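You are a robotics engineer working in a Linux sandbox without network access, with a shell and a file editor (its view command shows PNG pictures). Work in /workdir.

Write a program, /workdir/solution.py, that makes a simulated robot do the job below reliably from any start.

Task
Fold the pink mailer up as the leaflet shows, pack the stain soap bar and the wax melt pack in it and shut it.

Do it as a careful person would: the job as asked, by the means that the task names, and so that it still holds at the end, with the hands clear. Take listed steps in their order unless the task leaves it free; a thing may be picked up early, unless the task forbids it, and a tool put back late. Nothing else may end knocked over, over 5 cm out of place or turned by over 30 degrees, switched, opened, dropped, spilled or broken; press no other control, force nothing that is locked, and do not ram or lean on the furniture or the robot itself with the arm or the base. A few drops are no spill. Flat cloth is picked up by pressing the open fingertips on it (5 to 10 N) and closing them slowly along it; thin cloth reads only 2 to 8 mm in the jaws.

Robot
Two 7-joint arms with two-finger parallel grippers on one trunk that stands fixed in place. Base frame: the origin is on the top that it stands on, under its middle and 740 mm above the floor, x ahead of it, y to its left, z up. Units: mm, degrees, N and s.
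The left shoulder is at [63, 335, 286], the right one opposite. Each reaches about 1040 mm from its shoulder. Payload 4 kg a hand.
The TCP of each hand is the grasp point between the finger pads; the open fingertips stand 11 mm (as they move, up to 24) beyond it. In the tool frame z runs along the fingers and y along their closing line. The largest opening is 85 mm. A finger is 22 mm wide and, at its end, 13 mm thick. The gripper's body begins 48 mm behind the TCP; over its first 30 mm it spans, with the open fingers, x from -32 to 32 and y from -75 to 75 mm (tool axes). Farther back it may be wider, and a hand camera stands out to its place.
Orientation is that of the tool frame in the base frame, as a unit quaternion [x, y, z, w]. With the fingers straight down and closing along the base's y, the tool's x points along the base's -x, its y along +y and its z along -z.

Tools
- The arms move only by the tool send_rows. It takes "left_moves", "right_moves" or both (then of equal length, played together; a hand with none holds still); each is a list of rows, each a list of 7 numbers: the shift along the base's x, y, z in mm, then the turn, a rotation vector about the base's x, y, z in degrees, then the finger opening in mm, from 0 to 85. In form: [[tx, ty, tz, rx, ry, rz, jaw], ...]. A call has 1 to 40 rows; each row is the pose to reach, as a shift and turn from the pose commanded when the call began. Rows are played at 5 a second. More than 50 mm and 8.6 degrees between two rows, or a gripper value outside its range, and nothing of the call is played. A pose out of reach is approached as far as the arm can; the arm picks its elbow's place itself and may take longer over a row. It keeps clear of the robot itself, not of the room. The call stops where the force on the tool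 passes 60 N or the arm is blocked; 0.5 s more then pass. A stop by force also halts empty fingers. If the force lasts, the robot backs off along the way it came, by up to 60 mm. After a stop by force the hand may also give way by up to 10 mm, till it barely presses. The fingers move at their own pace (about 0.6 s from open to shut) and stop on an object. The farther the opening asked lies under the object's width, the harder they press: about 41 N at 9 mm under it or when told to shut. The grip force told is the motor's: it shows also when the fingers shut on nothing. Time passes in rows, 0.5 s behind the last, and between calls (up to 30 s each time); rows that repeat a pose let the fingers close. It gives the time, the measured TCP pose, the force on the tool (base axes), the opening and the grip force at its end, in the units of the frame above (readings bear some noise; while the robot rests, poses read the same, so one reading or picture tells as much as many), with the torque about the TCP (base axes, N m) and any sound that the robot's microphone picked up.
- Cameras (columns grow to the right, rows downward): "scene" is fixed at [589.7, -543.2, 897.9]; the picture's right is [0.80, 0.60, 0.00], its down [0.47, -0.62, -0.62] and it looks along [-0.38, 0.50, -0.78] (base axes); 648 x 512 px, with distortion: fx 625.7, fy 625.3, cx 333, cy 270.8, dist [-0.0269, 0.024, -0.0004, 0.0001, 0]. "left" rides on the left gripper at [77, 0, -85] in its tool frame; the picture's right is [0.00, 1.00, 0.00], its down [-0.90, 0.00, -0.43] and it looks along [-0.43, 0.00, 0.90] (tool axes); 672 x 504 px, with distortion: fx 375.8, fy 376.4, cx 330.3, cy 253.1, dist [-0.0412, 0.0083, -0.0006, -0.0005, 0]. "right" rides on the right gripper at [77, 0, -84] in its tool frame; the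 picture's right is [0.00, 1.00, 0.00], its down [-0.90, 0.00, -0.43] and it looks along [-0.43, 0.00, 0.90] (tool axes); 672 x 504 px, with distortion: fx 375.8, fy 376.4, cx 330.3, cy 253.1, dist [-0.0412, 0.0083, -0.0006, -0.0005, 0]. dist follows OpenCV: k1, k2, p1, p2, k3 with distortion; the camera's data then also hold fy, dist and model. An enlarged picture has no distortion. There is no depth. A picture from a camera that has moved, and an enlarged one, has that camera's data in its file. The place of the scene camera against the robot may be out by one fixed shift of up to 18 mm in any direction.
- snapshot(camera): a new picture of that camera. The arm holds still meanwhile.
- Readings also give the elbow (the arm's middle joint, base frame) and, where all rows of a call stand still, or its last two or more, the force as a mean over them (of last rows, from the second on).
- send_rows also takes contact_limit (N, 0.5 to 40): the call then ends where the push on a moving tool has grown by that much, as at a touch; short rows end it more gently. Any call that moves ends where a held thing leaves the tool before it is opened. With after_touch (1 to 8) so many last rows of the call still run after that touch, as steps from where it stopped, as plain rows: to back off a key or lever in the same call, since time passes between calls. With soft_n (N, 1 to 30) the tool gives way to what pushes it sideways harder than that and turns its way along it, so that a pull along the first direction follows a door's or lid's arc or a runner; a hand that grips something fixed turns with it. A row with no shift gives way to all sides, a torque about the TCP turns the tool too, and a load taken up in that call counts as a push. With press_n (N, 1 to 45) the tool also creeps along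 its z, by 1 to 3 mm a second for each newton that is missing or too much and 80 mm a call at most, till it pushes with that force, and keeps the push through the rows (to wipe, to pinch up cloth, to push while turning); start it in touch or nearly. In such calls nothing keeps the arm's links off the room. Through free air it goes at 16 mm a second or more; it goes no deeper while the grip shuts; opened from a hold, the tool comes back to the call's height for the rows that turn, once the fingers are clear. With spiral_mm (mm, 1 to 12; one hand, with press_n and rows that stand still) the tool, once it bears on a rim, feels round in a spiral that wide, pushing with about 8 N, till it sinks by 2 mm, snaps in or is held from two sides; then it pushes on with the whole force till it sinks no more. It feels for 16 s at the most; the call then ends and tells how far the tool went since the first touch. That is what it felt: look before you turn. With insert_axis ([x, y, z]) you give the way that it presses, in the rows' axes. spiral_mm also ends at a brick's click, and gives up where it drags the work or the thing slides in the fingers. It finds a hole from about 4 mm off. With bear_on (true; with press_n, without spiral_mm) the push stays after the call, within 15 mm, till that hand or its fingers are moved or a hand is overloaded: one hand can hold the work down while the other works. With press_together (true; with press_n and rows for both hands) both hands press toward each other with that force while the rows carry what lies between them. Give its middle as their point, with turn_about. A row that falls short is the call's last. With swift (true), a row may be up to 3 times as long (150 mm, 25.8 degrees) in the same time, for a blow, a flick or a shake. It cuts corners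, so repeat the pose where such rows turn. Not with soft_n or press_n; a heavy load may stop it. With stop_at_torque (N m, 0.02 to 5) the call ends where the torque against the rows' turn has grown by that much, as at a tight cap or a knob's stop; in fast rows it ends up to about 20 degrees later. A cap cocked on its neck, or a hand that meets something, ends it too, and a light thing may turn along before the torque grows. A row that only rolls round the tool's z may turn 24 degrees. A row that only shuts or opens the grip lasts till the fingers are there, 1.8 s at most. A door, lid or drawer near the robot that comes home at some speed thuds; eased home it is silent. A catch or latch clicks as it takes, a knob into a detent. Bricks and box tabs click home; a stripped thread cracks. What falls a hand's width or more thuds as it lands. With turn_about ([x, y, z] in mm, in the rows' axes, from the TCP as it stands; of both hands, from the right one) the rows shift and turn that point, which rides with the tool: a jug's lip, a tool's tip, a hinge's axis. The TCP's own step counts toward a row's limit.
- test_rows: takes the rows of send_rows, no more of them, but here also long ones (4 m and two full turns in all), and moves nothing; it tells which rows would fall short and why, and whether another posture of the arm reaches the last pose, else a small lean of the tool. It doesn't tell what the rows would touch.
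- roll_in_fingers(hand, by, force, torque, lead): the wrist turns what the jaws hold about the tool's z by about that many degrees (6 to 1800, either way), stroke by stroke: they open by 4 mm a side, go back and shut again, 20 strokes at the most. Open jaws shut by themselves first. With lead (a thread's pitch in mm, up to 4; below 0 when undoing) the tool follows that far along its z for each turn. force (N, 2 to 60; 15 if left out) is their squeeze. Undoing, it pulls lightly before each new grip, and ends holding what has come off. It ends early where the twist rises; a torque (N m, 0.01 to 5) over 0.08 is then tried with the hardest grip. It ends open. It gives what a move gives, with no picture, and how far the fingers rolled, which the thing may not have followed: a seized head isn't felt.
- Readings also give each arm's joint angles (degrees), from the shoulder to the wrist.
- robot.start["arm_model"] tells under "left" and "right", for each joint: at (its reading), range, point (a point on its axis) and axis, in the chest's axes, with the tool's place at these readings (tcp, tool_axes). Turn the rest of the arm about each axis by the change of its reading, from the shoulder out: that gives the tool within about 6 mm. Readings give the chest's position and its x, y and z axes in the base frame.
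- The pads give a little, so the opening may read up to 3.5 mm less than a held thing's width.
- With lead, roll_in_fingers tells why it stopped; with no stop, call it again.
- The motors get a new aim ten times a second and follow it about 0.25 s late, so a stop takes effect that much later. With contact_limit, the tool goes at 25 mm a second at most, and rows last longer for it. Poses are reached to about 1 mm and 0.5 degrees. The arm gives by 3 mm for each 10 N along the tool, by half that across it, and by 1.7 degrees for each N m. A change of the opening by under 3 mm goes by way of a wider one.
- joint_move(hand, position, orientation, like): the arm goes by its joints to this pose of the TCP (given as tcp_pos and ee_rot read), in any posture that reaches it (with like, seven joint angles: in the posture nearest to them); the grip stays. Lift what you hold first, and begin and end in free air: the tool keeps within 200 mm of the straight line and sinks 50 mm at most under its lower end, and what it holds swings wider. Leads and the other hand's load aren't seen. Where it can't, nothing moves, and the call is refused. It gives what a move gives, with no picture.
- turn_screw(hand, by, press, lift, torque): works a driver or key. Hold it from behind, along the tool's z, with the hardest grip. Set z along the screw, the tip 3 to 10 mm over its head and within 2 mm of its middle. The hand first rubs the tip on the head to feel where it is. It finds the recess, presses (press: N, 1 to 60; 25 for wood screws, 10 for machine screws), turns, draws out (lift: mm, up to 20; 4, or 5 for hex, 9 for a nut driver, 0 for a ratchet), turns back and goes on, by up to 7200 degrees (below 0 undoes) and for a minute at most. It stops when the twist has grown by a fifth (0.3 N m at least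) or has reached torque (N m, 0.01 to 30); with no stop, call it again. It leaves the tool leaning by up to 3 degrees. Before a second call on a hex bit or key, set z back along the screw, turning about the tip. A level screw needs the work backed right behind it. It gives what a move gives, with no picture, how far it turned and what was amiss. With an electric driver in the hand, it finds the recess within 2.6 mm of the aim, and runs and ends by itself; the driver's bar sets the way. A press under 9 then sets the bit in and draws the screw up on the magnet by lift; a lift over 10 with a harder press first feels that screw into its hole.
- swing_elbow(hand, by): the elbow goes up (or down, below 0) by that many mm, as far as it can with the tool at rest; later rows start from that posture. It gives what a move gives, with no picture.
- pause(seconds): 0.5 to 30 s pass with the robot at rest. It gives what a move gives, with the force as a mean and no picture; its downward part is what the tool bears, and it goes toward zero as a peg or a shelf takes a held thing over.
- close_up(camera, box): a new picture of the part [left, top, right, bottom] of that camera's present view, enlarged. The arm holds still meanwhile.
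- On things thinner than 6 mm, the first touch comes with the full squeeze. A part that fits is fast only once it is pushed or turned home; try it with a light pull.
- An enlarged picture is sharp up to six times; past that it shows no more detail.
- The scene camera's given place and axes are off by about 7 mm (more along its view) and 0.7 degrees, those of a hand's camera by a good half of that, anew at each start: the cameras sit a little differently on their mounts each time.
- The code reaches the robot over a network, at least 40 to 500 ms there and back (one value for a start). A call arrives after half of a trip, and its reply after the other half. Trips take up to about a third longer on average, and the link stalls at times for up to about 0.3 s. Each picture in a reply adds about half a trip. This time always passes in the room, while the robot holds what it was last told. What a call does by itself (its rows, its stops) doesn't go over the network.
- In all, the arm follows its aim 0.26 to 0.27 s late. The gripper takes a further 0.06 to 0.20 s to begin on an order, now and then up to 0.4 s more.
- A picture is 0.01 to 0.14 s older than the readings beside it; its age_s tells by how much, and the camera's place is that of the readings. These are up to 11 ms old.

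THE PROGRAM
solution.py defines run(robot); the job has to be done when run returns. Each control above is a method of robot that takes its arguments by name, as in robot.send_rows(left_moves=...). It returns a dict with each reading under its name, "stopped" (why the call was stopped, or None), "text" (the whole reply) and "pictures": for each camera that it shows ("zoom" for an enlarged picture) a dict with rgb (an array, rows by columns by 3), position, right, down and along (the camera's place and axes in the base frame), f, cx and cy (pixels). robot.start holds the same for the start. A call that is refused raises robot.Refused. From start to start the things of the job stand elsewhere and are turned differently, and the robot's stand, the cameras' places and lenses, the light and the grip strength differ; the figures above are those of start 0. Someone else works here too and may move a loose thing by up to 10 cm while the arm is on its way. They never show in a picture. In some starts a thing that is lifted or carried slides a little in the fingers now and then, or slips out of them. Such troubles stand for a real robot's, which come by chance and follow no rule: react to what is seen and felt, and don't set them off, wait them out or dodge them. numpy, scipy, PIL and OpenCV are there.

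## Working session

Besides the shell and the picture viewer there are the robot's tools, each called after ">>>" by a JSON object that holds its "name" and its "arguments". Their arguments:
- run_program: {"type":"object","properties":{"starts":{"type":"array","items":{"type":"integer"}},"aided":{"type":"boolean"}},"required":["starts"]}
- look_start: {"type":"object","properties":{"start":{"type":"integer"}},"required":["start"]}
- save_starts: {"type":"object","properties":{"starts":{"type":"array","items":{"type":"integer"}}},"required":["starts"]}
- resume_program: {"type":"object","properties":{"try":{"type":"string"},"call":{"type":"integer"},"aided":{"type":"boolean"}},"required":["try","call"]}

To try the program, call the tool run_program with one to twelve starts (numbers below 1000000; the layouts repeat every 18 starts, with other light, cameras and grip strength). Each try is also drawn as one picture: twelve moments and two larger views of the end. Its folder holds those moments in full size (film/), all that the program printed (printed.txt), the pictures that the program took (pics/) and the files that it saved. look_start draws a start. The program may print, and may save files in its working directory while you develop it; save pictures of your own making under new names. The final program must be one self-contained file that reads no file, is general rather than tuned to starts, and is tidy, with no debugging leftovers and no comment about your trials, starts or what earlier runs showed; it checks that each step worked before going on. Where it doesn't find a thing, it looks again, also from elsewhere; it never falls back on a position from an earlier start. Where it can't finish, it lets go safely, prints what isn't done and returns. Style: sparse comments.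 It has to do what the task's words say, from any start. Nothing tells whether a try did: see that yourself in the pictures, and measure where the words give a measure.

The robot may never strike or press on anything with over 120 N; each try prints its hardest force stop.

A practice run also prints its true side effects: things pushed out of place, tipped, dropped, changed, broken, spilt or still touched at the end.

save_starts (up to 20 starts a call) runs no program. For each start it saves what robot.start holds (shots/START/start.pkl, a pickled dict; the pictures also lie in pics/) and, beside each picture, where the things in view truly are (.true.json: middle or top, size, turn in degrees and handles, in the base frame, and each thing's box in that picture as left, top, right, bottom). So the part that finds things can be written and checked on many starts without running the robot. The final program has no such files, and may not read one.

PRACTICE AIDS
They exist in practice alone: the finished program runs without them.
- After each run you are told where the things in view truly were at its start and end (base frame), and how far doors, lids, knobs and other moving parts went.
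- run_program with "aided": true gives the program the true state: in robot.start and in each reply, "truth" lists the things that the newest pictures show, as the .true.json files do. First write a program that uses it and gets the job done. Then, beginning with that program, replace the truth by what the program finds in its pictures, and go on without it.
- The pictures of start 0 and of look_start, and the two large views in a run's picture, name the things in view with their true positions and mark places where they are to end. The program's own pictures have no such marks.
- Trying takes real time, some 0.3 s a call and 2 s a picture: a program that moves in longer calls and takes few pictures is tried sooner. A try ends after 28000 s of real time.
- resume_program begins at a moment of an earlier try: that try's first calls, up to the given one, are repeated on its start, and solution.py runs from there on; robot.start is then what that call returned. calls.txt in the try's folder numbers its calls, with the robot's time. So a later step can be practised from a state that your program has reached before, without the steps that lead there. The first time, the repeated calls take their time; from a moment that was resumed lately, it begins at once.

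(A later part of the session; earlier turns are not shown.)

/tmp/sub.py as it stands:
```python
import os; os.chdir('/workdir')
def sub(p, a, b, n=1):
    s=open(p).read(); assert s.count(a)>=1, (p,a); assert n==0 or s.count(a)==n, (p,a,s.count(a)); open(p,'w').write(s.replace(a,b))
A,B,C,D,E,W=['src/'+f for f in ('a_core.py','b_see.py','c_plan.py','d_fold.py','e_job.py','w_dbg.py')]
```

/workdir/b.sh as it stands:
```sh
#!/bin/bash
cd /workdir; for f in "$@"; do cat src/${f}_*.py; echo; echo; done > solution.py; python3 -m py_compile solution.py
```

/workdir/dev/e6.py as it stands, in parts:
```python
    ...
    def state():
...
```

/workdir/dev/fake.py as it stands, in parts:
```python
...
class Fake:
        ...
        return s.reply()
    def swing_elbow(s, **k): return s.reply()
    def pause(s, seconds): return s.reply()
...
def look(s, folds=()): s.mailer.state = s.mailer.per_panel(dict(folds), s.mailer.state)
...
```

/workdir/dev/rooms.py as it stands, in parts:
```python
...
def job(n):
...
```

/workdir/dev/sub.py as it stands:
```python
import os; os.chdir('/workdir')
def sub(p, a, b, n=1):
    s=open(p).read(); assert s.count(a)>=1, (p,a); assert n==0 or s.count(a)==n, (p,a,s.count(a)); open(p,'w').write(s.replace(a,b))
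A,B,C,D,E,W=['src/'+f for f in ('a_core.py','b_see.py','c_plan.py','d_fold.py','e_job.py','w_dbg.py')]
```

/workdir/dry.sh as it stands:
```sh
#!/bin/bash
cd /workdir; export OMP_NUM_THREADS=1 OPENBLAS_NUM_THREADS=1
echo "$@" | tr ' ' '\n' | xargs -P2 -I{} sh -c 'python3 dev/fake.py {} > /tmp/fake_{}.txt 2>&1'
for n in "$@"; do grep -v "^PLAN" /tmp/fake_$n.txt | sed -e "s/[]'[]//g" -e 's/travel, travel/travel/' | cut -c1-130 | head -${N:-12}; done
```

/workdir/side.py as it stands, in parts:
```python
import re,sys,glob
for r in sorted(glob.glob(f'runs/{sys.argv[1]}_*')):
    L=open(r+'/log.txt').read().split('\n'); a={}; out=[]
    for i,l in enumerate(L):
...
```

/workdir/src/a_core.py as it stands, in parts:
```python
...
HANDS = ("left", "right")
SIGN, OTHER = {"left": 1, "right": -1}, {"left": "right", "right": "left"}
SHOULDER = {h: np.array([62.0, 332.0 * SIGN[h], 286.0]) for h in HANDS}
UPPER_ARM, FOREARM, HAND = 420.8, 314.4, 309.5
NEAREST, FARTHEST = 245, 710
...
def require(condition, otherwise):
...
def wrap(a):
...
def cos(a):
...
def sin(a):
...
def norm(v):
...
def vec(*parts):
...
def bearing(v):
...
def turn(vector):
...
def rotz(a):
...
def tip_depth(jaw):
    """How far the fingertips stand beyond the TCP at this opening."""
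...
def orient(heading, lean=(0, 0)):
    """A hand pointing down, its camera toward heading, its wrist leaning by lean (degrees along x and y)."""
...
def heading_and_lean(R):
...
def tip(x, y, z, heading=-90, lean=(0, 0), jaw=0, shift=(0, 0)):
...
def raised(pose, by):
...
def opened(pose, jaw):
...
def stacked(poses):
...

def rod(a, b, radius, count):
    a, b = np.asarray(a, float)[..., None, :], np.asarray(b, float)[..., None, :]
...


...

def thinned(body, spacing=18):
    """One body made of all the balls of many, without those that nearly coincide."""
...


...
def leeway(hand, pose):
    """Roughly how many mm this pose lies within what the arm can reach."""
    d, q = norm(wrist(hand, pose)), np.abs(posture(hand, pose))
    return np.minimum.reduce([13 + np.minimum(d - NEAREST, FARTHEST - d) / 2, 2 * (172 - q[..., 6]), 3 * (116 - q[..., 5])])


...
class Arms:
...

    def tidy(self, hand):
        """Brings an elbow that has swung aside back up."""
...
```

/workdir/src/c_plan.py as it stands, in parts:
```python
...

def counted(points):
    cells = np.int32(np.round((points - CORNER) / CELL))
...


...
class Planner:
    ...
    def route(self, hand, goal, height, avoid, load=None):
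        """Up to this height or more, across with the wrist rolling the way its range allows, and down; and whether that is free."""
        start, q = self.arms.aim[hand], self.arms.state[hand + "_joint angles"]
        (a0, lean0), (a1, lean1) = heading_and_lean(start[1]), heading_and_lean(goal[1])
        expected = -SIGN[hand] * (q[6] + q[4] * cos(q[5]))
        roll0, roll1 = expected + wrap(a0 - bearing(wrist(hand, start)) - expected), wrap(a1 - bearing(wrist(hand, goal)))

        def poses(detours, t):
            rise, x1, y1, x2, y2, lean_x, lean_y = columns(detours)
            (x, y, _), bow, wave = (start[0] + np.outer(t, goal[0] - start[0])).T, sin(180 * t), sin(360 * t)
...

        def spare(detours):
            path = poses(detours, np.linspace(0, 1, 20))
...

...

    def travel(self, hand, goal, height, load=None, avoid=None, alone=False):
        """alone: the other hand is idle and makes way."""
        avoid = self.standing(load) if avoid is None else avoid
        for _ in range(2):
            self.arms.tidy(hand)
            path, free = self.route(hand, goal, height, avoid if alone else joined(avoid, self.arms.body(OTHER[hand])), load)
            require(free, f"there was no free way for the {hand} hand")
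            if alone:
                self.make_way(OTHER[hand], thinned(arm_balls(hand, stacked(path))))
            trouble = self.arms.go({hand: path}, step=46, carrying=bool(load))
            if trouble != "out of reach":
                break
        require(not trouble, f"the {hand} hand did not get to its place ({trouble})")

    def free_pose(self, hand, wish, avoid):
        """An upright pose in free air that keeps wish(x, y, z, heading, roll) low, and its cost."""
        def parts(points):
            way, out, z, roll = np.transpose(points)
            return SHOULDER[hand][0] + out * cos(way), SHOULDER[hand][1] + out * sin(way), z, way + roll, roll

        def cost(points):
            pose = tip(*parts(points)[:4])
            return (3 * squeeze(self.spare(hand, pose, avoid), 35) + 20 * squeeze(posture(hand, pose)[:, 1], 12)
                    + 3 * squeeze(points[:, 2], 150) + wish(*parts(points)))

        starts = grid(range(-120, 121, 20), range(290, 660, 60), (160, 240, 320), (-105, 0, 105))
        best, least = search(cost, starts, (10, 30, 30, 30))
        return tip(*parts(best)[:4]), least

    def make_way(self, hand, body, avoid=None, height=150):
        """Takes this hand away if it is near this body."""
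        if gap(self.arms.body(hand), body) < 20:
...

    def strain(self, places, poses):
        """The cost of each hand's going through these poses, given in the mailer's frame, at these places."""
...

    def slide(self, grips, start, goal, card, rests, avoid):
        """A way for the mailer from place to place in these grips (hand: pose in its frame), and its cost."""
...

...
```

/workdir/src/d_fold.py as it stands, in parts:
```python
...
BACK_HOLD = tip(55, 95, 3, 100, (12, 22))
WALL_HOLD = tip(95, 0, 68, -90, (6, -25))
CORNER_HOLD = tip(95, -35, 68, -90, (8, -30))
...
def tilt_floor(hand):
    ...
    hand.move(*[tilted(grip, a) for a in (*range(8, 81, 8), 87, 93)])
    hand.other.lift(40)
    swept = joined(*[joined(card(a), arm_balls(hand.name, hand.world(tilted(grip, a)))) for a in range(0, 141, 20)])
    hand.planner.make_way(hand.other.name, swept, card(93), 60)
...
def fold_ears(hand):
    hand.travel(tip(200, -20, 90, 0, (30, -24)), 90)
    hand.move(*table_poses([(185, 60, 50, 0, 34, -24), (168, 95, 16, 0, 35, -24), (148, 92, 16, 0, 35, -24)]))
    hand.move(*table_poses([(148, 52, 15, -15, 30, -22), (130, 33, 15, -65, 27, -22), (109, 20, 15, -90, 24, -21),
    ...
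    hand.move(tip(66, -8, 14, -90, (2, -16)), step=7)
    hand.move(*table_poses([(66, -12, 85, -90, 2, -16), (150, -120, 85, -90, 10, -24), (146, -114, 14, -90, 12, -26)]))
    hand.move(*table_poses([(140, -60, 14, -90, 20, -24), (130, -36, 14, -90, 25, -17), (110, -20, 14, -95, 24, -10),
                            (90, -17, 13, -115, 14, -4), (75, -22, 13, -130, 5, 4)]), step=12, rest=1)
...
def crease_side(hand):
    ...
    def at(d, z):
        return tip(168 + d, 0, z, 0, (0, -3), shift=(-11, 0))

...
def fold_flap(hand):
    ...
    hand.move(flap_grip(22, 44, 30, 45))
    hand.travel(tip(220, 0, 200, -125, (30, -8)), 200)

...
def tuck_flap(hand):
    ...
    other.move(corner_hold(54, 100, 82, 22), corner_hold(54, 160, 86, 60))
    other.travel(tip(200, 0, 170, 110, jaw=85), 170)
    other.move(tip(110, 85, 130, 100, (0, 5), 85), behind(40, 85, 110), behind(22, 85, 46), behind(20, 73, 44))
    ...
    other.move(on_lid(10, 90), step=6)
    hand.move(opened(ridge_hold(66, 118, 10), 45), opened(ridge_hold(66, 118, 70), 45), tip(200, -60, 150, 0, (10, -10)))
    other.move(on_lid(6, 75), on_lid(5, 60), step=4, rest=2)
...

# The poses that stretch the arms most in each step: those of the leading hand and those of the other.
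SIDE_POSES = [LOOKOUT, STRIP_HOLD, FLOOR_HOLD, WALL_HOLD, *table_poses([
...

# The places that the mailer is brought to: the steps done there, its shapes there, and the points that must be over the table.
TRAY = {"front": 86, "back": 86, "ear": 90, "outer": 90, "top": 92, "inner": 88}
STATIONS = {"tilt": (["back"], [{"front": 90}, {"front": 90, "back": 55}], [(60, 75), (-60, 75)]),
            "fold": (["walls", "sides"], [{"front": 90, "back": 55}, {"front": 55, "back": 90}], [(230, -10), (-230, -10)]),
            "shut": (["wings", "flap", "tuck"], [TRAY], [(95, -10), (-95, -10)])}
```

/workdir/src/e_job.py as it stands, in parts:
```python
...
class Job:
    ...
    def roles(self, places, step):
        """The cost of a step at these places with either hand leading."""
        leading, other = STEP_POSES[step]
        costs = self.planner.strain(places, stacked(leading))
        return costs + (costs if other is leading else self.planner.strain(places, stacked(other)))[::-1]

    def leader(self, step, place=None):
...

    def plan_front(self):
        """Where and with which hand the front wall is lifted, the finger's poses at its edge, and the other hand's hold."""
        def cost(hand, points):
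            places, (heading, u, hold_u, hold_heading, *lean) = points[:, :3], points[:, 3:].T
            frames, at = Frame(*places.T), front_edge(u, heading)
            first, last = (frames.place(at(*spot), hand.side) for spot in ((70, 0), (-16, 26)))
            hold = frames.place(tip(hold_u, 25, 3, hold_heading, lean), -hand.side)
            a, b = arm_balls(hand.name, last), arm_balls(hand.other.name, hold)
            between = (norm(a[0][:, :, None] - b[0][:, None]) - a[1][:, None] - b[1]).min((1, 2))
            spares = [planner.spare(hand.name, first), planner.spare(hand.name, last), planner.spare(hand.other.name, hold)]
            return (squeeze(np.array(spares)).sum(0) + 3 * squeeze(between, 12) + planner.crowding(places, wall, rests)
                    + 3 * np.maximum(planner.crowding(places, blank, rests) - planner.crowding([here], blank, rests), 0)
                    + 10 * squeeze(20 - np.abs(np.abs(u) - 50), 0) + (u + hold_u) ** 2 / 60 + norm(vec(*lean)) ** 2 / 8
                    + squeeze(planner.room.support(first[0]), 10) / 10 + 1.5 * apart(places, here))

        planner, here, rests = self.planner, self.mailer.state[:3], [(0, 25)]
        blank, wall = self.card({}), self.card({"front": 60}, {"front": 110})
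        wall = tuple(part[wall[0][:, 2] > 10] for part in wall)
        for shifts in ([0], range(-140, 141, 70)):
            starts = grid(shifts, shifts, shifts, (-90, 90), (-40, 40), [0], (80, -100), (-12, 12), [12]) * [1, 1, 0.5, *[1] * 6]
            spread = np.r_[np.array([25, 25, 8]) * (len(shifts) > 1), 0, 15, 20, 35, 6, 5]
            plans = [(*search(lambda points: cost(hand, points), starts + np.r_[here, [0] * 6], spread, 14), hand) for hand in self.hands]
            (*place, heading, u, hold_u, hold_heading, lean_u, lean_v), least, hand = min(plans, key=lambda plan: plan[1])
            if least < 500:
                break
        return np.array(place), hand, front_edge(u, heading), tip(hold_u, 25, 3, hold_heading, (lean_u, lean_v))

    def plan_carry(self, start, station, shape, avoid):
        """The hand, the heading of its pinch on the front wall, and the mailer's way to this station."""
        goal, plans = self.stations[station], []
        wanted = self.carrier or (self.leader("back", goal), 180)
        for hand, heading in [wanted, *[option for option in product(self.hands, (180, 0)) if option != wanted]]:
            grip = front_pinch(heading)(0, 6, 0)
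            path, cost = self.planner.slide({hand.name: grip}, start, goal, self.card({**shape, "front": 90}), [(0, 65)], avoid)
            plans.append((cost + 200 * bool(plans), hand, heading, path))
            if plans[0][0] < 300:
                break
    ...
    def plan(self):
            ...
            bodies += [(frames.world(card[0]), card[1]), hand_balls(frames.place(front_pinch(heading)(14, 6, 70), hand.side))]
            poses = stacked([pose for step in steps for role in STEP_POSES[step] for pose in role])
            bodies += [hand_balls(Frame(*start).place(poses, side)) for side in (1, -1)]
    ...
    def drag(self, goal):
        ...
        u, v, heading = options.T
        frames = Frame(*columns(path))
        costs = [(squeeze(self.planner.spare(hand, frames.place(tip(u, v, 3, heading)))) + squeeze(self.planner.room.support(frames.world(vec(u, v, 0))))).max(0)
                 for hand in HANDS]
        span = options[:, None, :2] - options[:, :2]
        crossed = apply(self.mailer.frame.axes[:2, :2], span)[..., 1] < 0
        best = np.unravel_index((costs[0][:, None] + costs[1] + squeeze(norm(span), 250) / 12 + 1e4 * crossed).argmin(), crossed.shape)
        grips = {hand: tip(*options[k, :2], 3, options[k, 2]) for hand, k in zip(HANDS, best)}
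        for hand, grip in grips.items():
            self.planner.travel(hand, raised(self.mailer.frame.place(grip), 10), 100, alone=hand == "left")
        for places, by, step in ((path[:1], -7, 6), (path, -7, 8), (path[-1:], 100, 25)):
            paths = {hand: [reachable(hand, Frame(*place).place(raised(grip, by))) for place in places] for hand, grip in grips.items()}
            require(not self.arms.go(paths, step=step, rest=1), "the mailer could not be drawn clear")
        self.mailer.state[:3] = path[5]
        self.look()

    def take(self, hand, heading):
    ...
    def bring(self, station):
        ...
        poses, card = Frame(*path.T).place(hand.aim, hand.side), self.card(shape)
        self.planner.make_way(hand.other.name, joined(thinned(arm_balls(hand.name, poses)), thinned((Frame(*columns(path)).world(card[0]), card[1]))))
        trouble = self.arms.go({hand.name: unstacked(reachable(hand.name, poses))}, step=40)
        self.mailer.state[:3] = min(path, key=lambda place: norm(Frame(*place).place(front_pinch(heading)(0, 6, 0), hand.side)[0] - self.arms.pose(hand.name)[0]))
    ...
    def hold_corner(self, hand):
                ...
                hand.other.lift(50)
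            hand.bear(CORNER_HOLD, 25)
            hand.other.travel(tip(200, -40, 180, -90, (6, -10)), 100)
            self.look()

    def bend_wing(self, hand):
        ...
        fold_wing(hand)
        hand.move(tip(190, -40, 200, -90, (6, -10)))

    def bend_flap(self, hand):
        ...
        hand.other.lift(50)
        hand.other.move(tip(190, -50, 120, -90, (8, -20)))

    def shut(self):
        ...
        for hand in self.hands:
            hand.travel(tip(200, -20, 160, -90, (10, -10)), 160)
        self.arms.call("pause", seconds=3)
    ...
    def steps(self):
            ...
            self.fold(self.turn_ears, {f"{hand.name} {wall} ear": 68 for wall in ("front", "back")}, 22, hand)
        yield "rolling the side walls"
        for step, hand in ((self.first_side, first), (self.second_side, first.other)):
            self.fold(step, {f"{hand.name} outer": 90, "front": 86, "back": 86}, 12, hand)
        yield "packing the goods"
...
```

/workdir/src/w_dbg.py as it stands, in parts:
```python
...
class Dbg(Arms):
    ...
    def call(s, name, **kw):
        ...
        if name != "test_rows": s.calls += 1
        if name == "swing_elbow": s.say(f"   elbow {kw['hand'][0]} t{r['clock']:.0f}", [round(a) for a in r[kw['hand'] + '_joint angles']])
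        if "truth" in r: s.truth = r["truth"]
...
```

```bash
cd /workdir && cp -r src src_ctx12 && python3 - <<'EOF'
exec(open('/workdir/dev/sub.py').read())
# ---- core
sub(A,'''def rod(a, b, radius, count):''','''def pose_at(hand, q, jaw):
    p, R = SHOULDER[hand], np.eye(3)
    for length, roll, bend in ((UPPER_ARM, -q[..., 0], q[..., 1]), (FOREARM, q[..., 2], q[..., 3]), (HAND, q[..., 4], q[..., 5])):
        R = R @ rotz(SIGN[hand] * roll) @ turn(vec(0, bend, 0))
        p = p + length * R[..., 2]
    return p, R @ rotz(180 + SIGN[hand] * q[..., 6]), jaw


def rod(a, b, radius, count):''')
sub(A,'''def thinned(body''','''def between(a, b):
    """The least distance between the bodies a and b, pair by pair."""
    return (norm(a[0][..., None, :] - b[0][..., None, :, :]) - a[1][:, None] - b[1]).min((-1, -2))


def thinned(body''')
sub(A,'''/ 2, 2 * (172 - q[..., 6])''','''/ 2, 2 * (160 - q[..., 0]), 2 * (172 - q[..., 6])''')
s=open(A).read(); a=s.index('    def tidy(self, hand):')
s=s[:a]+'''    def joints(self, hand):
        return np.array(self.state[hand + "_joint angles"], float)

    def take_posture(self, hand, joints):
        p, R, _ = self.aim[hand]
        with suppress(self.robot.Refused):
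            reply = self.call("joint_move", hand=hand, position=p.tolist(), orientation=Rotation.from_matrix(R).as_quat().tolist(), like=joints.tolist())
            require(not reply["stopped"], f"the {hand} arm was stopped")
'''
s=s.replace('import re\n','import re\nfrom contextlib import suppress\n'); open(A,'w').write(s)
# ---- planner
sub(C,'''        """Up to this height or more, across with the wrist rolling the way its range allows, and down; and whether that is free."""
        start, q = self.arms.aim[hand], self.arms.state[hand + "_joint angles"]
        (a0, lean0), (a1, lean1) = heading_and_lean(start[1]), heading_and_lean(goal[1])
''','''        """Up to this height or more, round the shoulder with the wrist rolling the way its range allows, and down; and whether that is free."""
        start, q = self.arms.aim[hand], self.arms.joints(hand)
        (a0, lean0), (a1, lean1) = heading_and_lean(start[1]), heading_and_lean(goal[1])
        w0, w1 = wrist(hand, start)[:2], wrist(hand, goal)[:2]
''')
sub(C,'''wrap(a0 - bearing(wrist(hand, start)) - expected), wrap(a1 - bearing(wrist(hand, goal)))''','''wrap(a0 - bearing(w0) - expected), wrap(a1 - bearing(w1))''')
s=open(C).read(); a=s.index('            rise, x1, y1, x2'); b=s.index('        def spare(detours):')
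s=s[:a]+'''            rise, out_bow, way_bow, out_wave, way_wave, lean_x, lean_y = columns(detours)
            bow, wave = sin(180 * t), sin(360 * t)
            z = np.maximum(start[0][2], height + np.abs(rise)) * (1 - t) + np.maximum(goal[0][2], height + np.abs(rise)) * t
            lean = [a + (b - a) * t + more / 6 * bow for a, b, more in zip(lean0, lean1, (lean_x, lean_y))]
            along = HAND * orient(0, lean)[..., 2]
            nearest = np.sqrt(np.maximum(NEAREST ** 2 - (z - along[..., 2] - SHOULDER[hand][2]) ** 2, 0))
            out = np.maximum(norm(w0) * (1 - t) + norm(w1) * t + out_bow * bow + out_wave * wave, nearest)
            way = bearing(w0) * (1 - t) + bearing(w1) * t + (way_bow * bow + way_wave * wave) / 7
            p = (SHOULDER[hand] + along) * [1, 1, 0] + vec(out * cos(way), out * sin(way), z)
            return p, orient(way + roll0 + (roll1 - roll0) * t, lean), goal[2]

'''+s[b:]
a=s.index('    def travel(self, hand'); b=s.index('    def free_pose')
s=s[:a]+'''    def travel(self, hand, goal, height, load=None, avoid=None, alone=False):
        """alone: the other hand is idle and makes way."""
        avoid = self.standing(load) if avoid is None else avoid
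        for _ in range(2):
            path, free = self.route(hand, goal, height, avoid if alone else joined(avoid, self.arms.body(OTHER[hand])), load)
            require(free, f"there was no free way for the {hand} hand")
            if alone:
                self.make_way(OTHER[hand], thinned(arm_balls(hand, stacked(path))))
            # The elbow drifts aside as the arm swings round, so it is set right every so often.
            ways = bearing(wrist(hand, stacked(path[:-1])))
            drift = (abs(self.arms.joints(hand)[2]) + np.abs(ways - ways[0]) / 2) // 24
            cuts = np.flatnonzero(np.diff(drift, prepend=0)) + 1
            for first, last in zip([0, *cuts], [*cuts, None]):
                if first:
                    self.raise_elbow(hand, avoid)
                trouble = self.arms.go({hand: path[first:last]}, step=46, carrying=bool(load))
                if trouble:
                    break
            if trouble != "out of reach":
                break
        require(not trouble, f"the {hand} hand did not get to its place ({trouble})")

    def raise_elbow(self, hand, avoid):
        """Takes the arm back to its upright posture, where the hand has room for the swerve that this makes."""
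        now, upright = self.arms.joints(hand), posture(hand, self.arms.aim[hand])
        if abs(now[2]) > 12:
            swerve = pose_at(hand, np.linspace(now, upright, 9), self.arms.aim[hand][2])
            if swerve[0][:, 2].min() > 60 and self.spare(hand, swerve, joined(avoid, self.arms.body(OTHER[hand]))).min() > 6:
                self.arms.take_posture(hand, upright)

'''+s[b:]
a=s.index('    def strain(self'); b=s.index('    def slide(')
s=s[:a]+'''    def strain(self, places, hand, poses, hold):
        """The cost of this hand's going through these poses while the other is at hold, with the mailer at these places."""
        frames = Frame(*columns(places))
        poses = {hand: frames.place(stacked(poses), SIGN[hand]), OTHER[hand]: frames.place(hold, -SIGN[hand])}
        arms = [(centres[..., 12:-2:2, :], radii[12:-2:2]) for centres, radii in (arm_balls(h, poses[h]) for h in HANDS)]
        return (sum(squeeze(self.spare(h, poses[h])) for h in HANDS) + squeeze(between(*arms))).max(-1)

'''+s[b:]
open(C,'w').write(s)
# ---- folding
sub(D,'''    hand.travel(tip(200, -20, 90, 0, (30, -24)), 90)
    hand.move(*table_poses([(185, 60, 50, 0, 34, -24), (168, 95, 16, 0, 35, -24)''','''    hand.travel(tip(180, 20, 90, 0, (24, -16)), 90)
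    hand.move(*table_poses([(178, 60, 50, 0, 31, -23), (168, 95, 16, 0, 35, -24)''')
sub(D,'''(150, -120, 85, -90, 10, -24), (146, -114, 14, -90, 12, -26)]))
    hand.move(*table_poses([(140, -60''','''(146, -116, 85, -90, 12, -6), (144, -112, 14, -90, 14, -10)]))
    hand.move(*table_poses([(143, -88, 14, -90, 17, -19), (140, -60''')
sub(D,'''tip(168 + d, 0, z, 0, (0, -3), shift=(-11, 0))''','''tip(168 + d, 0, z, 180, (0, -3), shift=(-11, 0))''')
s=open(D).read(); a=s.index('# The poses that stretch'); b=s.index('# The places that the mailer')
s=s[:a]+'''# The stages of each step: whether its leading hand works, the poses that stretch that arm most, and where the other hand is meanwhile.
EAR_POSES = [LOOKOUT, *table_poses([(168, 95, 16, 0, 35, -24), (130, 33, 15, -65, 27, -22), (146, -116, 85, -90, 12, -6),
                                    (143, -88, 14, -90, 17, -19), (140, -60, 14, -90, 20, -24), (75, -22, 13, -130, 5, 4)])]
CREASE_POSES = table_poses([(248, 0, 0, 180, 0, -3), (173, 0, 26, 180, 0, -3), (158, 0, 6, -90, -28, 0), (161, 0, 6, -90, 0, 0)])
ROLL_POSES = table_poses([(212, 0, 60, -90, 35, -9), (94, 0, 7, -90, 0, 0)])
WING_POSES = [LOOKOUT, in_slot(1, 14, 18), wing_grip(0, 50, 35), wing_grip(0), wing_grip(104), corner_hold(12, 170, 90, 15),
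              corner_hold(11, 72, 85), corner_hold(54, 71, 80), corner_hold(54, 160, 86, 60)]
STAGES = {
    "back": [(True, [tilted(front_pinch(180)(0, 6, 0), a) for a in (0, 48, 93)], BACK_HOLD),
             (True, [tilted(front_pinch(180)(0, 6, 0), 140)], tip(230, 95, 150))],
    "walls": [(True, table_poses([(20, 16, 31, -90, 0, 20), (65, 184, 192, -90, 0, 0), (65, 184, 240, -90, 0, 0), (20, -15, 180, -90, 0, 18),
                                  (-20, -130, 20, -90, 0, 0)]), STRIP_HOLD)],
    "ears": [(leading, EAR_POSES, STRIP_HOLD) for leading in (True, False)],
    "sides": [(True, CREASE_POSES, FLOOR_HOLD), (True, ROLL_POSES, tip(105, 0, 55, 0, (10, 0))),
              (False, CREASE_POSES, INNER_HOLD), (False, [*ROLL_POSES, tip(52, 45, 32, -90, (8, -24))], WALL_HOLD)],
    "wings": [(leading, WING_POSES, CORNER_HOLD) for leading in (True, False)],
    "flap": [(True, [flap_grip(4, 0, 70, 45), flap_grip(4, 0), flap_grip(-25, 95), flap_grip(27, 47), flap_grip(22, 44, 30, 45)], CORNER_HOLD)],
    "tuck": [(True, [ridge_hold(50, 56, 35), ridge_hold(50, 118)], tip(20, 73, 44, 90, (0, 8), 85)),
             (True, [ridge_hold(66, 118), ridge_hold(66, 118, 70)], tip(58, 10, 90, 90, (10, 5)))]}

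'''+s[b:]
s=s.replace('(["walls", "sides"]','(["walls", "ears", "sides"]')
open(D,'w').write(s)
sub(E,'''        leading, other = STEP_POSES[step]
        costs = self.planner.strain(places, stacked(leading))
        return costs + (costs if other is leading else self.planner.strain(places, stacked(other)))[::-1]
''','''        return np.array([sum(self.planner.strain(places, hand if leading else OTHER[hand], poses, hold) for leading, poses, hold in STAGES[step])
                         for hand in HANDS])
''')
sub(E,'''[pose for step in steps for role in STEP_POSES[step] for pose in role]''','''[pose for step in steps for _, poses, hold in STAGES[step] for pose in (*poses, hold)]''')
sub(E,'''        yield "rolling the side walls"
''','''        yield "rolling the side walls"
        first = self.leader("sides")
''')
sub(E,'''            a, b = arm_balls(hand.name, last), arm_balls(hand.other.name, hold)
            between = (norm(a[0][:, :, None] - b[0][:, None]) - a[1][:, None] - b[1]).min((1, 2))
''','''            arms = between(arm_balls(hand.name, last), arm_balls(hand.other.name, hold))
''')
sub(E,'squeeze(between, 12)','squeeze(arms, 12)')
sub(W,'''if name == "swing_elbow": s.say(f"   elbow {kw['hand'][0]} t{r['clock']:.0f}", [round(a) for a in r[kw['hand'] + '_joint angles']])''','''if name == "joint_move": s.say(f"   elbow {kw['hand'][0]} t{r['clock']:.0f}", [round(a) for a in r[kw['hand'] + '_joint angles']], r["stopped"] or "")''')
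EOF
./b.sh a b c d e w; cat > dev/st.py <<'EOF'
exec(open('/workdir/dev/rooms.py').read())
def desc(p):
    h,l=heading_and_lean(p[1]); t=p[0]+p[1][:,2]*tip_depth(p[2]); return f"{t.round().astype(int).tolist()}h{h:.0f}l{l.round().astype(int).tolist()}".replace(' ','')
for n in map(int,sys.argv[1:]):
    j=job(n); P=j.planner; places, near = grid(range(230, 480, 35), range(-400, 401, 40), range(20, 170, 18)), IN_FRONT
    for name in ("fold","tilt","shut"):
        t=time.time(); c=j.station_cost(name); st,co=search(lambda x:c(x)+0.7*apart(x,near),np.r_[places,[near]],(20,25,8),16); 
        if name=='fold': near=st
        steps,shapes,rests=STATIONS[name]
        print(n,name,st.round(),round(float(c([st])[0])),'crowd',P.crowding([st],j.card(*shapes),rests).round(),round(time.time()-t),'s')
        for step in steps:
            lead=j.leader(step,st); seen=set()
            for leading,poses,hold in STAGES[step]:
                a=lead if leading else lead.other; hb=arm_balls(a.other.name,Frame(*st).place(hold,a.other.side))
                for hand,p in [(a,p) for p in poses]+[(a.other,hold)]:
                    w=reachable(hand.name,Frame(*st).place(p,hand.side)); b=arm_balls(hand.name,w); room=P.room.clearance((b[0][:-3],b[1][:-3])); lw=leeway(hand.name,w)
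                    g=between((b[0][12:],b[1][12:]),(hb[0][12:],hb[1][12:])) if hand is a else 99
                    if min(room,lw,g)<10: q=posture(hand.name,w); print('   ',step,hand.name[0],desc(p),f'room {room:.0f} lee {lw:.0f} gap {g:.0f} d{norm(wrist(hand.name,w)):.0f} q7 {q[6]:.0f}')
EOF
python3 dev/st.py 1 7 6 14 3
```

```text
1 fold [302. 230.  73.] 288 crowd [3.] 8 s
    ears r [143,-88,14]h-90l[17,-19] room 8 lee 116 gap 344 d452 q7 -15
1 tilt [290. 208. 117.] 7 crowd [5.] 2 s
1 shut [259. 223.  83.] 142 crowd [0.] 6 s
7 fold [ 302. -251.   95.] 395 crowd [167.] 8 s
    sides l [212,0,60]h-90l[35,-9] room 7 lee 48 gap 386 d316 q7 51
7 tilt [ 302. -251.   52.] 0 crowd [0.] 2 s
7 shut [ 262. -184.  100.] 350 crowd [0.] 6 s
    wings l [71,-7,107]h-104l[46,-44] room 3 lee 97 gap 242 d414 q7 42
6 fold [ 334. -323.  139.] 305 crowd [0.] 7 s
6 tilt [ 321. -351.   30.] 0 crowd [0.] 2 s
6 shut [ 222. -219.   98.] 754 crowd [0.] 6 s
    wings l [71,-7,107]h-104l[46,-44] room 7 lee 94 gap 242 d408 q7 42
    tuck l [20,73,44]h90l[0,8] room 8 lee 90 gap 99 d556 q7 79
14 fold [291.  33.  89.] 0 crowd [0.] 8 s
14 tilt [356.  36.  90.] 0 crowd [0.] 2 s
14 shut [292.  30.  92.] 26 crowd [0.] 6 s
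3 fold [300.   0.  90.] 0 crowd [0.] 7 s
3 tilt [356. -37.  90.] 0 crowd [0.] 2 s
3 shut [284.  12.  91.] 21 crowd [0.] 6 s
```

```bash
cd /workdir && python3 - <<'EOF'
exec(open('/workdir/dev/sub.py').read())
s=open(E).read(); a=s.index('    def plan_front(self):'); b=s.index('    def plan_carry(')
s=s[:a]+'''    def plan_front(self):
        """Where and with which hand the front wall is lifted, the finger's poses at its edge, and the other hand's hold."""
        def place_cost(places):
            frames = Frame(*columns(places))
            pinches = [planner.spare(hand, frames.place(stacked([front_pinch(heading)(d, 6, jaw) for d, jaw in ((14, 70), (0, 0))]), SIGN[hand])).min(-1)
                       for hand, heading in product(HANDS, (0, 180))]
            way = np.max([planner.crowding(here + (places - here) * share, blank, rests) for share in (0.3, 0.6, 1)], 0)
            way_out = gap((frames.world(wall[0]) + vec([[0], [60], [120]], 0, 0)[:, None], wall[1]), STAND).min(0)
            return (squeeze(np.max(pinches, 0)) + planner.crowding(places, wall, rests) + squeeze(way_out)
                    + 3 * np.maximum(way - planner.crowding([here], blank, rests), 0) + 1.5 * apart(places, here))

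        def hands_cost(hand, points):
            heading, u, hold_u, hold_heading, *lean = points[:, 3:].T
            frames, at = Frame(*points[:, :3].T), front_edge(u, heading)
            first, last = (frames.place(at(*spot), hand.side) for spot in ((70, 0), (-16, 26)))
            hold = frames.place(tip(hold_u, 25, 3, hold_heading, lean), -hand.side)
            spares = [planner.spare(hand.name, first), planner.spare(hand.name, last), planner.spare(hand.other.name, hold)]
            return (squeeze(np.array(spares)).sum(0) + 3 * squeeze(between(arm_balls(hand.name, last), arm_balls(hand.other.name, hold)), 12)
                    + 10 * squeeze(20 - np.abs(np.abs(u) - 50), 0) + (u + hold_u) ** 2 / 60 + norm(vec(*lean)) ** 2 / 8
                    + squeeze(planner.room.support(first[0]), 10) / 10)

        planner, here, rests = self.planner, self.mailer.state[:3], [(0, 25)]
        blank, wall = self.card({}), self.card({"front": 60}, {"front": 110})
        wall = tuple(part[wall[0][:, 2] > 10] for part in wall)
        options = grid((-90, 90), (-40, 40), [0], (80, -100), (-12, 12), [12])
        for shifts in ([0], range(-300, 301, 50)):
            places = here + grid(shifts, shifts, shifts) * [1, 1, 0.35]
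            starts = [[*place, *option] for place in places[place_cost(places).argsort()[:150]] for option in options]
            spread = np.r_[np.array([25, 25, 8]) * (len(shifts) > 1), 0, 15, 20, 35, 6, 5]
            plans = [(*search(lambda x: place_cost(x[:, :3]) + hands_cost(hand, x), starts, spread, 14), hand) for hand in self.hands]
            (*place, heading, u, hold_u, hold_heading, lean_u, lean_v), least, hand = min(plans, key=lambda plan: plan[1])
            if least < 500:
                break
        return np.array(place), hand, front_edge(u, heading), tip(hold_u, 25, 3, hold_heading, (lean_u, lean_v))

'''+s[b:]
open(E,'w').write(s)
EOF
./b.sh a b c d e w; cat > dev/pf.py <<'EOF'
exec(open('/workdir/dev/rooms.py').read())
import json
_s=search
def search(*a,**k):
    r=_s(*a,**k); print('     ',r[0].round().astype(int).tolist(),round(r[1])); return r
for n,k,st in ((1,1,(183,-58,-138)),(7,7,(45,167,-93)),(17,1,(56,-164,-89)),(6,6,(258,-431,-47)),(11,14,(505,193,56)),(14,14,(385,150,6))):
    j=job(k); j.mailer.state[:3]=st; t=time.time(); print(n,st); r=j.plan_front(); print('  ->',r[0].round(),r[1].name,round(time.time()-t),'s')
EOF
python3 dev/pf.py
```

```text
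1 (183, -58, -138)
      [183, -58, -138, -90, -64, 18, 74, -7, 10] 59
      [183, -58, -138, -90, 51, -89, 78, -10, 11] 56
  -> [ 183.  -58. -138.] right 2 s
7 (45, 167, -93)
      [45, 167, -93, -90, 70, -31, 109, 10, 11] 4177
      [45, 167, -93, -90, 55, -23, 124, 14, 18] 4321
      [-13, 111, -142, -90, 56, -1, 81, 15, 8] 451
      [50, 119, -141, -90, -35, -5, 76, -10, 11] 343
  -> [  50.  119. -141.] right 9 s
17 (56, -164, -89)
      [56, -164, -89, -90, 52, -26, 99, 14, 19] 4037
      [56, -164, -89, -90, 39, 1, 105, 10, 10] 4226
      [109, -154, -119, -90, 49, -22, 101, 17, 12] 282
      [213, 34, -160, -90, -39, 3, 82, -10, 12] 751
  -> [ 109. -154. -119.] left 6 s
6 (258, -431, -47)
      [258, -431, -47, -90, -31, -23, 72, -2, -8] 12049
      [258, -431, -47, -90, -44, 9, 75, -12, 10] 1812
      [364, -387, -115, -90, -66, 27, 72, -10, 11] 541
      [318, -450, -36, -90, -30, 1, 87, -15, 14] 222
  -> [ 318. -450.  -36.] right 8 s
11 (505, 193, 56)
      [505, 193, 56, -90, 35, 3, 104, 11, 10] 52
      [505, 193, 56, -90, 35, 3, 104, 11, 10] 52
  -> [505. 193.  56.] right 3 s
14 (385, 150, 6)
      [385, 150, 6, -90, 35, 3, 104, 11, 10] 52
      [385, 150, 6, -90, -40, 1, 79, -10, 11] 53
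  -> [385. 150.   6.] left 3 s
```

```bash
cd /workdir && python3 - <<'EOF'
exec(open('/workdir/dev/sub.py').read())
sub(E,'''        for places, by, step in ((path[:1], -7, 6), (path, -7, 8), (path[-1:], 100, 25)):
            paths = {hand: [reachable(hand, Frame(*place).place(raised(grip, by))) for place in places] for hand, grip in grips.items()}
            require(not self.arms.go(paths, step=step, rest=1), "the mailer could not be drawn clear")
        self.mailer.state[:3] = path[5]
        self.look()
''','''        paths = {hand: [reachable(hand, Frame(*place).place(raised(grip, -7))) for place in path] for hand, grip in grips.items()}
        trouble = self.arms.go({hand: poses[:1] for hand, poses in paths.items()}, step=6, rest=1) or self.arms.go(paths, step=7, rest=1)
        require(not self.arms.go({hand: [reachable(hand, raised(self.arms.aim[hand], 105))] for hand in HANDS}), "the hands could not be lifted")
        self.mailer.state[:3] = path[2 if trouble else 4]
        self.look()
''')
EOF
./b.sh a b c d e w; sed -i 's/    def swing_elbow(s, \*\*k): return s.reply()/    def joint_move(s, **k): return s.reply()/' dev/fake.py; N=16 ./dry.sh 1 7 17 6 11 3 15 0
```

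```text
==== layout 1
  carry tilt left 180 287
  park purple   11.  214. -128.  361. -445.   97.
  carry tilt left 180 287
  37 l d 364..478 q7 124 room -6 pinch_wall, travel
  38 l d 366..375 q7 124 room -5 bring, take, pinch_wall
  60 r d 454..641 q7 106 room -17 overbend_back, travel
  60 gap -17 overbend_back, travel
  61 r d 610..618 q7 106 room -18 square_walls, overbend_back
  61 gap -18 square_walls, overbend_back
  62 r d 603..630 q7 105 room -12 square_walls, overbend_back
  62 gap -3 square_walls, overbend_back
  221 gap -3 bear, travel
  222 gap -4 bend_wing, hold_corner, bear
  223 gap -4 bend_wing, hold_corner, bear
  224 gap -4 hold_corner, travel
==== layout 7
  park green  143. -221. -158. 554.  -5.  63.
  17 l d 258..391 q7 162 room -4 raise_front, drag
  20 gap -30 raise_front, drag, travel
  21 gap -30 raise_front, drag
  22 gap -30 raise_front, drag
  23 gap -30 raise_front, drag
  24 gap -17 travel, make_way, travel
  25 l d 234..522 q7 143 room 23 raise_front, drag, travel
  27 l d 238..245 q7 32 room 14 raise_front, drag
  carry tilt right 180 348, 850, 799, 298
  62 gap -21 tilt_floor, make_way, travel
  76 l d 473..649 q7 103 room -21 overbend_back, travel
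  76 gap -22 overbend_back, travel
  77 l d 619..627 q7 103 room -23 square_walls, overbend_back
  77 gap -23 square_walls, overbend_back
==== layout 17
  park purple 190. 110.  89. 117. 524. 187.
  30 r d 236..590 q7 147 room 24 raise_front, drag, travel
  31 r d 239..245 q7 147 room 29 raise_front, drag
  35 r d 236..283 q7 119 room 33 raise_front, drag, travel
  36 r d 239..245 q7 119 room 24 raise_front, drag
  77 r d 454..641 q7 106 room -17 overbend_back, travel
  77 gap -17 overbend_back, travel
  78 r d 610..618 q7 106 room -18 square_walls, overbend_back
  78 gap -18 square_walls, overbend_back
  79 r d 603..630 q7 105 room -12 square_walls, overbend_back
  79 gap -3 square_walls, overbend_back
DONE 292 585 cpu 75
==== layout 6
  park green  497. -502.   24.  439. -714.  306.
  park purple  120. -111.  130.  90. 106. 183.
  47 l d 504..667 q7 178 room 66 bear, travel
  52 l d 515..678 q7 179 room 80 tilt_floor, make_way, travel
  52 gap -23 tilt_floor, make_way, travel
  88 l d 409..588 q7 178 room 20 turn_ears, fold_ears
  91 l d 403..622 q7 175 room 8 turn_ears, fold_ears
  126 l d 359..449 q7 172 room 58 first_side, lock_side, roll_side
  192 gap -14 place_tray, release
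  193 gap -14 travel, make_way, travel
  261 r d 222..237 q7 38 room 68 shut, tuck_flap
  265 r d 234..259 q7 50 room 80 shut, tuck_flap
DONE 275 560 cpu 54
==== layout 11
  park purple 310. -65. 175.   81. -179.   78.
  37 gap -21 tilt_floor, make_way, travel
DONE 257 505 cpu 38
==== layout 3
  park purple   90.  -93. -126.  65. 542.  27.
  48 gap -21 tilt_floor, make_way, travel
  216 gap -3 bear, travel
  217 gap -4 bend_wing, hold_corner, bear
  218 gap -4 bend_wing, hold_corner, bear
  219 gap -4 hold_corner, travel
DONE 271 537 cpu 43
==== layout 15
  carry tilt right 180 286
  park green 263. 157.  77.  82. 180.  98.
  13 r d 295..355 q7 174 room 80 raise_front, travel
  17 r d 260..286 q7 180 room 61 bear, travel
  carry tilt right 180 286
DONE 263 514 cpu 41
==== layout 0
  29 gap -21 tilt_floor, make_way, travel
DONE 251 483 cpu 37
```

```bash
cd /workdir && python3 - <<'EOF'
exec(open('/workdir/dev/sub.py').read())
sub(A,'''    d, q = norm(wrist(hand, pose)), np.abs(posture(hand, pose))
    return np.minimum.reduce([13 + np.minimum(d - NEAREST, FARTHEST - d) / 2, 2''','''    d, q = norm(wrist(hand, pose)), np.abs(posture(hand, pose))
    d = np.minimum(d - NEAREST, FARTHEST - d)
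    return np.minimum.reduce([13 + d / 2, 13 + 3 * d, 2''')
sub(C,'''        arms = [(centres[..., 12:-2:2, :], radii[12:-2:2]) for centres, radii in (arm_balls(h, poses[h]) for h in HANDS)]
        return (sum(squeeze(self.spare(h, poses[h])) for h in HANDS) + squeeze(between(*arms))).max(-1)
''','''        arms = [(centres[..., 8:-2:2, :], radii[8:-2:2]) for centres, radii in (arm_balls(h, poses[h]) for h in HANDS)]
        return (sum(squeeze(self.spare(h, poses[h])) for h in HANDS) + squeeze(between(*arms))).max(-1) + wound(hand, poses[hand])
''')
sub(C,'''def counted(points):''','''def wound(hand, path):
    """The cost of a path on which the wrist would roll past its stop."""
    return 5000 * (np.abs(np.diff(posture(hand, path)[..., 6])) > 180).sum(-1)


def counted(points):''')
s=open(C).read(); a=s.index('    def slide(')
s=s[:a]+'''    def slide(self, hand, grip, start, goal, card, avoid):
        """A way for the mailer from place to place in this grip, given in its frame, and its cost."""
        def places(detours, t):
            way = np.r_[goal[:2] - start[:2], wrap(goal[2] - start[2])] + detours[..., None, :1] * [0, 0, 360]
            bends = detours[..., None, 1:4] * sin(180 * t)[:, None] + detours[..., None, 4:] * sin(360 * t)[:, None]
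            return start + way * t[:, None] + bends * [1, 1, 0.3]

        def poses(path):
            return Frame(*columns(path)[..., 0]).place(grip, SIGN[hand])

        def cost(detours):
            path = places(detours, np.linspace(0, 1, 18))
            costs = self.crowding(path, card, [(0, 65)], avoid) + squeeze(self.spare(hand, poses(path)))
            return costs.mean(-1) + costs.max(-1) / 2 + wound(hand, poses(path)) + norm(np.diff(path, axis=-2) * [1, 1, 3]).sum(-1) / 8

        rounds = {0, -np.sign(wrap(goal[2] - start[2])) * (abs(wrap(goal[2] - start[2])) > 90)}
        detour, least = search(cost, grid(rounds, *[(-130, 0, 130)] * 3, *[[0]] * 3), [0] + [50] * 6, 10, 24)
        return places(detour, paced(lambda t: poses(places(detour, t)), 24)), least
'''
open(C,'w').write(s)
sub(E,'''            grip = front_pinch(heading)(0, 6, 0)
            path, cost = self.planner.slide({hand.name: grip}, start, goal, self.card({**shape, "front": 90}), [(0, 65)], avoid)
            plans''','''            at = front_pinch(heading)
            path, cost = self.planner.slide(hand.name, at(0, 6, 0), start, goal, self.card({**shape, "front": 90}), avoid)
            if self.carrier != (hand, heading):
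                cost += squeeze(self.planner.spare(hand.name, Frame(*start).place(at(14, 12, 70), hand.side)))
            plans''')
sub(E,'''        self.planner.make_way(hand.other.name, joined(thinned(arm_balls(hand.name, poses)), thinned((Frame(*columns(path)).world(card[0]), card[1]))))
''','''        swept = [arm_balls(hand.name, raised(opened(poses, 85), up)) for up in (0, 90)] + [(Frame(*columns(path)).world(card[0]), card[1])]
        self.planner.make_way(hand.other.name, joined(*map(thinned, swept)))
''')
sub(E,'''planner.spare(hand.other.name, hold)]''','''*[planner.spare(hand.other.name, raised(hold, up)) for up in (0, 60)]]''')
s=open(E).read(); a=s.index('        frames = Frame(*columns(path))\n        costs = [(squeeze'); b=s.index('        for hand, grip in grips.items():')
s=s[:a]+'''        frames = Frame(*columns(path))
        costs = [(squeeze(self.planner.spare(hand, frames.place(tip(u, v, 3, heading))))
                  + squeeze(self.planner.room.support(frames.world(vec(u, v, 0))))).max(0) for hand in HANDS]
        costs = costs[0][:, None] + costs[1] + squeeze(norm(options[:, None, :2] - options[:, :2]), 250) / 12
        pairs = np.unravel_index(costs.ravel().argsort()[:1000], costs.shape)
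        arms = [arm_balls(hand, Frame(*columns(path[::7])).place(tip(u[k], v[k], 3, heading[k]))) for hand, k in zip(HANDS, pairs)]
        best = (costs[pairs] + squeeze(between(*arms), 30).max(0)).argmin()
        grips = {hand: tip(u[k[best]], v[k[best]], 3, heading[k[best]]) for hand, k in zip(HANDS, pairs)}
'''+s[b:]
open(E,'w').write(s)
sub(E,'''            hand.bear(CORNER_HOLD, 25)
            hand.other.travel(tip(200, -40, 180, -90, (6, -10)), 100)
''','''            hand.other.travel(raised(LOOKOUT, 60), 100, alone=True)
            hand.bear(CORNER_HOLD, 25)
''')
sub(E,'''hand.move(tip(190, -40, 200, -90, (6, -10)))''','''hand.move(raised(LOOKOUT, 80))''')
sub(E,'''hand.other.move(tip(190, -50, 120, -90, (8, -20)))''','''hand.other.move(tip(170, -45, 120, -90, (8, -20)))''')
sub(E,'''hand.travel(tip(200, -20, 160, -90, (10, -10)), 160)''','''hand.travel(raised(LOOKOUT, 40), 160)''')
sub(D,'''    hand.other.lift(40)
''','''    hand.other.lift(8)
    hand.other.move(BACK_CLEAR)
''')
sub(D,'''WALL_HOLD =''','''BACK_CLEAR = tip(110, 120, 40, 100, (12, 22))
WALL_HOLD =''')
sub(D,'''tip(200, 0, 170, 110, jaw=85), 170)''','''tip(160, 20, 170, 105, jaw=85), 170)''')
sub(D,'''tip(200, -60, 150, 0, (10, -10)))''','''tip(140, -50, 150, 0, (0, -10)))''')
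sub(D,'''hand.travel(tip(220, 0, 200, -125, (30, -8)), 200)''','''hand.travel(tip(190, 0, 200, -125, (30, -8)), 200)''')
s=open(D).read(); a=s.index('EAR_POSES ='); b=s.index('CREASE_POSES =')
s=s[:a]+'''EAR_POSES = table_poses([(180, 20, 90, 0, 24, -16), (168, 95, 16, 0, 35, -24), (148, 52, 15, -15, 30, -22), (130, 33, 15, -65, 27, -22),
                         (146, -116, 85, -90, 12, -6), (143, -88, 14, -90, 17, -19), (140, -60, 14, -90, 20, -24), (75, -22, 13, -130, 5, 4)])
'''+s[b:]
s=s.replace('[(leading, EAR_POSES, STRIP_HOLD)','[(leading, [*EAR_POSES, LOOKOUT], STRIP_HOLD)')
s=s.replace('''(65, 184, 192, -90, 0, 0), (65, 184, 240, -90, 0, 0)''','''(65, 223, 170, -90, 0, 0), (65, 223, 246, -90, 0, 0)''')
s=s.replace('''(True, [tilted(front_pinch(180)(0, 6, 0), 140)], tip(230, 95, 150))]''','''(True, [tilted(front_pinch(180)(0, 6, 0), 140)], tip(260, 120, 150, 100)), (False, [BACK_HOLD, BACK_CLEAR], tip(30, 53, 126, 180))]''')
s=s.replace('''ridge_hold(66, 118, 70)], tip(58, 10, 90, 90, (10, 5)))]}''','''ridge_hold(66, 118, 70), tip(140, -50, 150, 0, (0, -10))], tip(58, 10, 90, 90, (10, 5))),
             (False, [tip(160, 20, 170, 105, jaw=85), tip(40, 85, 110, 90, (0, 8), 85)], ridge_hold(50, 56))]}''')
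s=s.replace('''ROLL_POSES = table_poses([(212, 0, 60, -90, 35, -9), ''','''ROLL_POSES = table_poses([(215, 0, 135, -90, 20, -5), (212, 0, 60, -90, 35, -9), (77, 0, 70, -90, 35, -9), ''')
open(D,'w').write(s)
EOF
./b.sh a b c d e w; python3 dev/st.py 1 7 6 14 3; N=16 ./dry.sh 1 7 17 6 11 3 15 0
```

```text
1 fold [283. 151.  84.] 1234 crowd [0.] 10 s
    ears r [143,-88,14]h-90l[17,-19] room -13 lee 116 gap 344 d452 q7 -4
    ears r [140,-60,14]h-90l[20,-24] room -2 lee 112 gap 347 d442 q7 2
1 tilt [297. 156. 107.] 36 crowd [36.] 3 s
1 shut [284.  90.  91.] 29 crowd [0.] 8 s
7 fold [ 303. -251.   94.] 5408 crowd [132.] 12 s
    sides l [212,0,60]h-90l[35,-9] room 5 lee 51 gap 386 d321 q7 50
7 tilt [ 303. -247.   53.] 1 crowd [0.] 4 s
7 shut [ 277. -193.  100.] 1162 crowd [0.] 9 s
    wings l [71,-7,107]h-104l[46,-44] room -5 lee 105 gap 242 d428 q7 39
    wings r [71,-7,107]h-104l[46,-44] room 6 lee 82 gap 242 d486 q7 49
    wings r [160,23,159]h-104l[46,-44] room -1 lee 54 gap 325 d500 q7 53
6 fold [274. -85.  92.] 5021 crowd [337.] 11 s
    walls l [-20,-130,20]h-90l[0,0] room -32 lee 90 gap 125 d555 q7 -54
    ears l [146,-116,85]h-90l[12,-6] room -5 lee 102 gap 331 d422 q7 -15
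    ears l [143,-88,14]h-90l[17,-19] room 3 lee 107 gap 344 d433 q7 4
    ears l [140,-60,14]h-90l[20,-24] room 5 lee 103 gap 347 d425 q7 9
    sides l [45,-2,3]h-90l[12,-8] room -9 lee 89 gap 99 d397 q7 -19
    sides r [40,5,3]h-90l[2,-22] room 9 lee 86 gap 99 d391 q7 -13
    sides l [52,45,32]h-90l[8,-24] room 9 lee 109 gap 112 d437 q7 -22
6 tilt [ 305. -357.   17.] 62 crowd [36.] 4 s
6 shut [ 268. -239.  102.] 2781 crowd [0.] 9 s
    wings l [123,52,179]h1l[15,-4] room 80 lee 10 gap 166 d449 q7 -167
    wings l [71,-7,107]h-104l[46,-44] room -13 lee 107 gap 242 d432 q7 38
    wings l [95,-35,68]h-90l[8,-30] room 5 lee 96 gap 99 d545 q7 -38
    flap r [45,-21,174]h11l[20,-72] room 81 lee 7 gap 145 d558 q7 -91
    flap r [45,-52,201]h10l[19,-64] room 81 lee 2 gap 149 d574 q7 -90
    flap l [95,-35,68]h-90l[8,-30] room 5 lee 96 gap 99 d545 q7 -38
    tuck r [12,-20,113]h4l[22,-18] room 80 lee 76 gap 4 d372 q7 -65
    tuck l [20,73,44]h90l[0,8] room 2 lee 74 gap 99 d587 q7 81
    tuck l [40,85,110]h90l[0,8] room 4 lee 78 gap 24 d581 q7 80
14 fold [291.  33.  89.] 0 crowd [0.] 11 s
14 tilt [419.  68.  89.] 2 crowd [0.] 4 s
14 shut [292.  30.  92.] 26 crowd [0.] 9 s
3 fold [300.   0.  90.] 0 crowd [0.] 10 s
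3 tilt [418.  70.  90.] 1 crowd [0.] 3 s
3 shut [284.  12.  91.] 21 crowd [0.] 7 s
==== layout 1
  park purple   11.  214. -128.  349. -418.  219.
  79 r d 445..526 q7 48 room -9 turn_ears, fold_ears
  80 r d 362..454 q7 32 room -11 turn_ears, fold_ears
DONE 278 556 cpu 47
==== layout 7
  park green  143. -221. -158.  549. -220.   20.
  23 r d 333..470 q7 108 room -10 raise_front, drag
LETGO 30 there was no free way for the right hand raise_front, drag, travel, make_way, travel, require
LETGO 34 there was no free way for the right hand raise_front, drag, travel, make_way, travel, require
  108 l d 401..504 q7 39 room -7 turn_ears, fold_ears
  286 l d 459..659 q7 50 room -2 shut, tuck_wings, together
  290 l d 604..645 q7 19 room -9 shut, tuck_flap
  291 l d 553..604 q7 124 room -9 tuck_flap, travel
DONE 303 629 cpu 155
==== layout 17
  park purple 190. 110.  89. 140. 464. 239.
  99 r d 445..526 q7 48 room -9 turn_ears, fold_ears
  100 r d 362..454 q7 32 room -11 turn_ears, fold_ears
DONE 297 598 cpu 105
==== layout 6
  park green  497. -502.   24.    8. -186.  307.
  park purple  120. -111.  130.  71. 132. 161.
  73 r d 355..355 q7 54 room -1 hold_strip, release, grip
  88 l d 502..629 q7 76 room -32 overbend_front, travel
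  89 l d 500..552 q7 64 room -31 square_walls, overbend_front
  94 l d 258..453 q7 29 room -9 turn_ears, fold_ears
  95 l d 454..458 q7 34 room -20 turn_ears, fold_ears
  96 l d 418..474 q7 38 room -32 turn_ears, fold_ears
  97 l d 326..433 q7 43 room -2 turn_ears, fold_ears
  98 l d 393..426 q7 17 room -8 turn_ears, fold_ears
  99 l d 378..461 q7 36 room -13 turn_ears, fold_ears
  116 l d 325..411 q7 32 room -8 bear, travel
  117 l d 396..397 q7 20 room -9 first_side, bear
  118 l d 396..396 q7 17 room -9 first_side, bear
  119 l d 398..400 q7 18 room -12 first_side, bear
==== layout 11
  park purple 310. -65. 175.   92. -181.   78.
DONE 259 505 cpu 51
==== layout 3
DONE 254 513 cpu 58
==== layout 15
  park green 263. 157.  77. 199. 401. 206.
LETGO 30 there was no free way for the right hand raise_back, bring, take, pinch_wall, travel, make_way, travel, require
  carry tilt left 180 1669, 1639, 5769, 5760
LETGO 34 there was no free way for the right hand raise_back, bring, take, pinch_wall, travel, make_way, travel, require
  carry tilt left 180 1631, 1631, 5754, 5754
LETGO 38 there was no free way for the right hand raise_back, bring, take, pinch_wall, travel, make_way, travel, require
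FAILED there was no free way for the right hand
LETGO 42 there was no free way for the right hand fold, fold, fold, logged, raise_back, bring, take, pinch_wall, travel, make_way,
Not done from raising the front and the back wall on: there was no free way for the right hand.
==== layout 0
DONE 249 481 cpu 52
```

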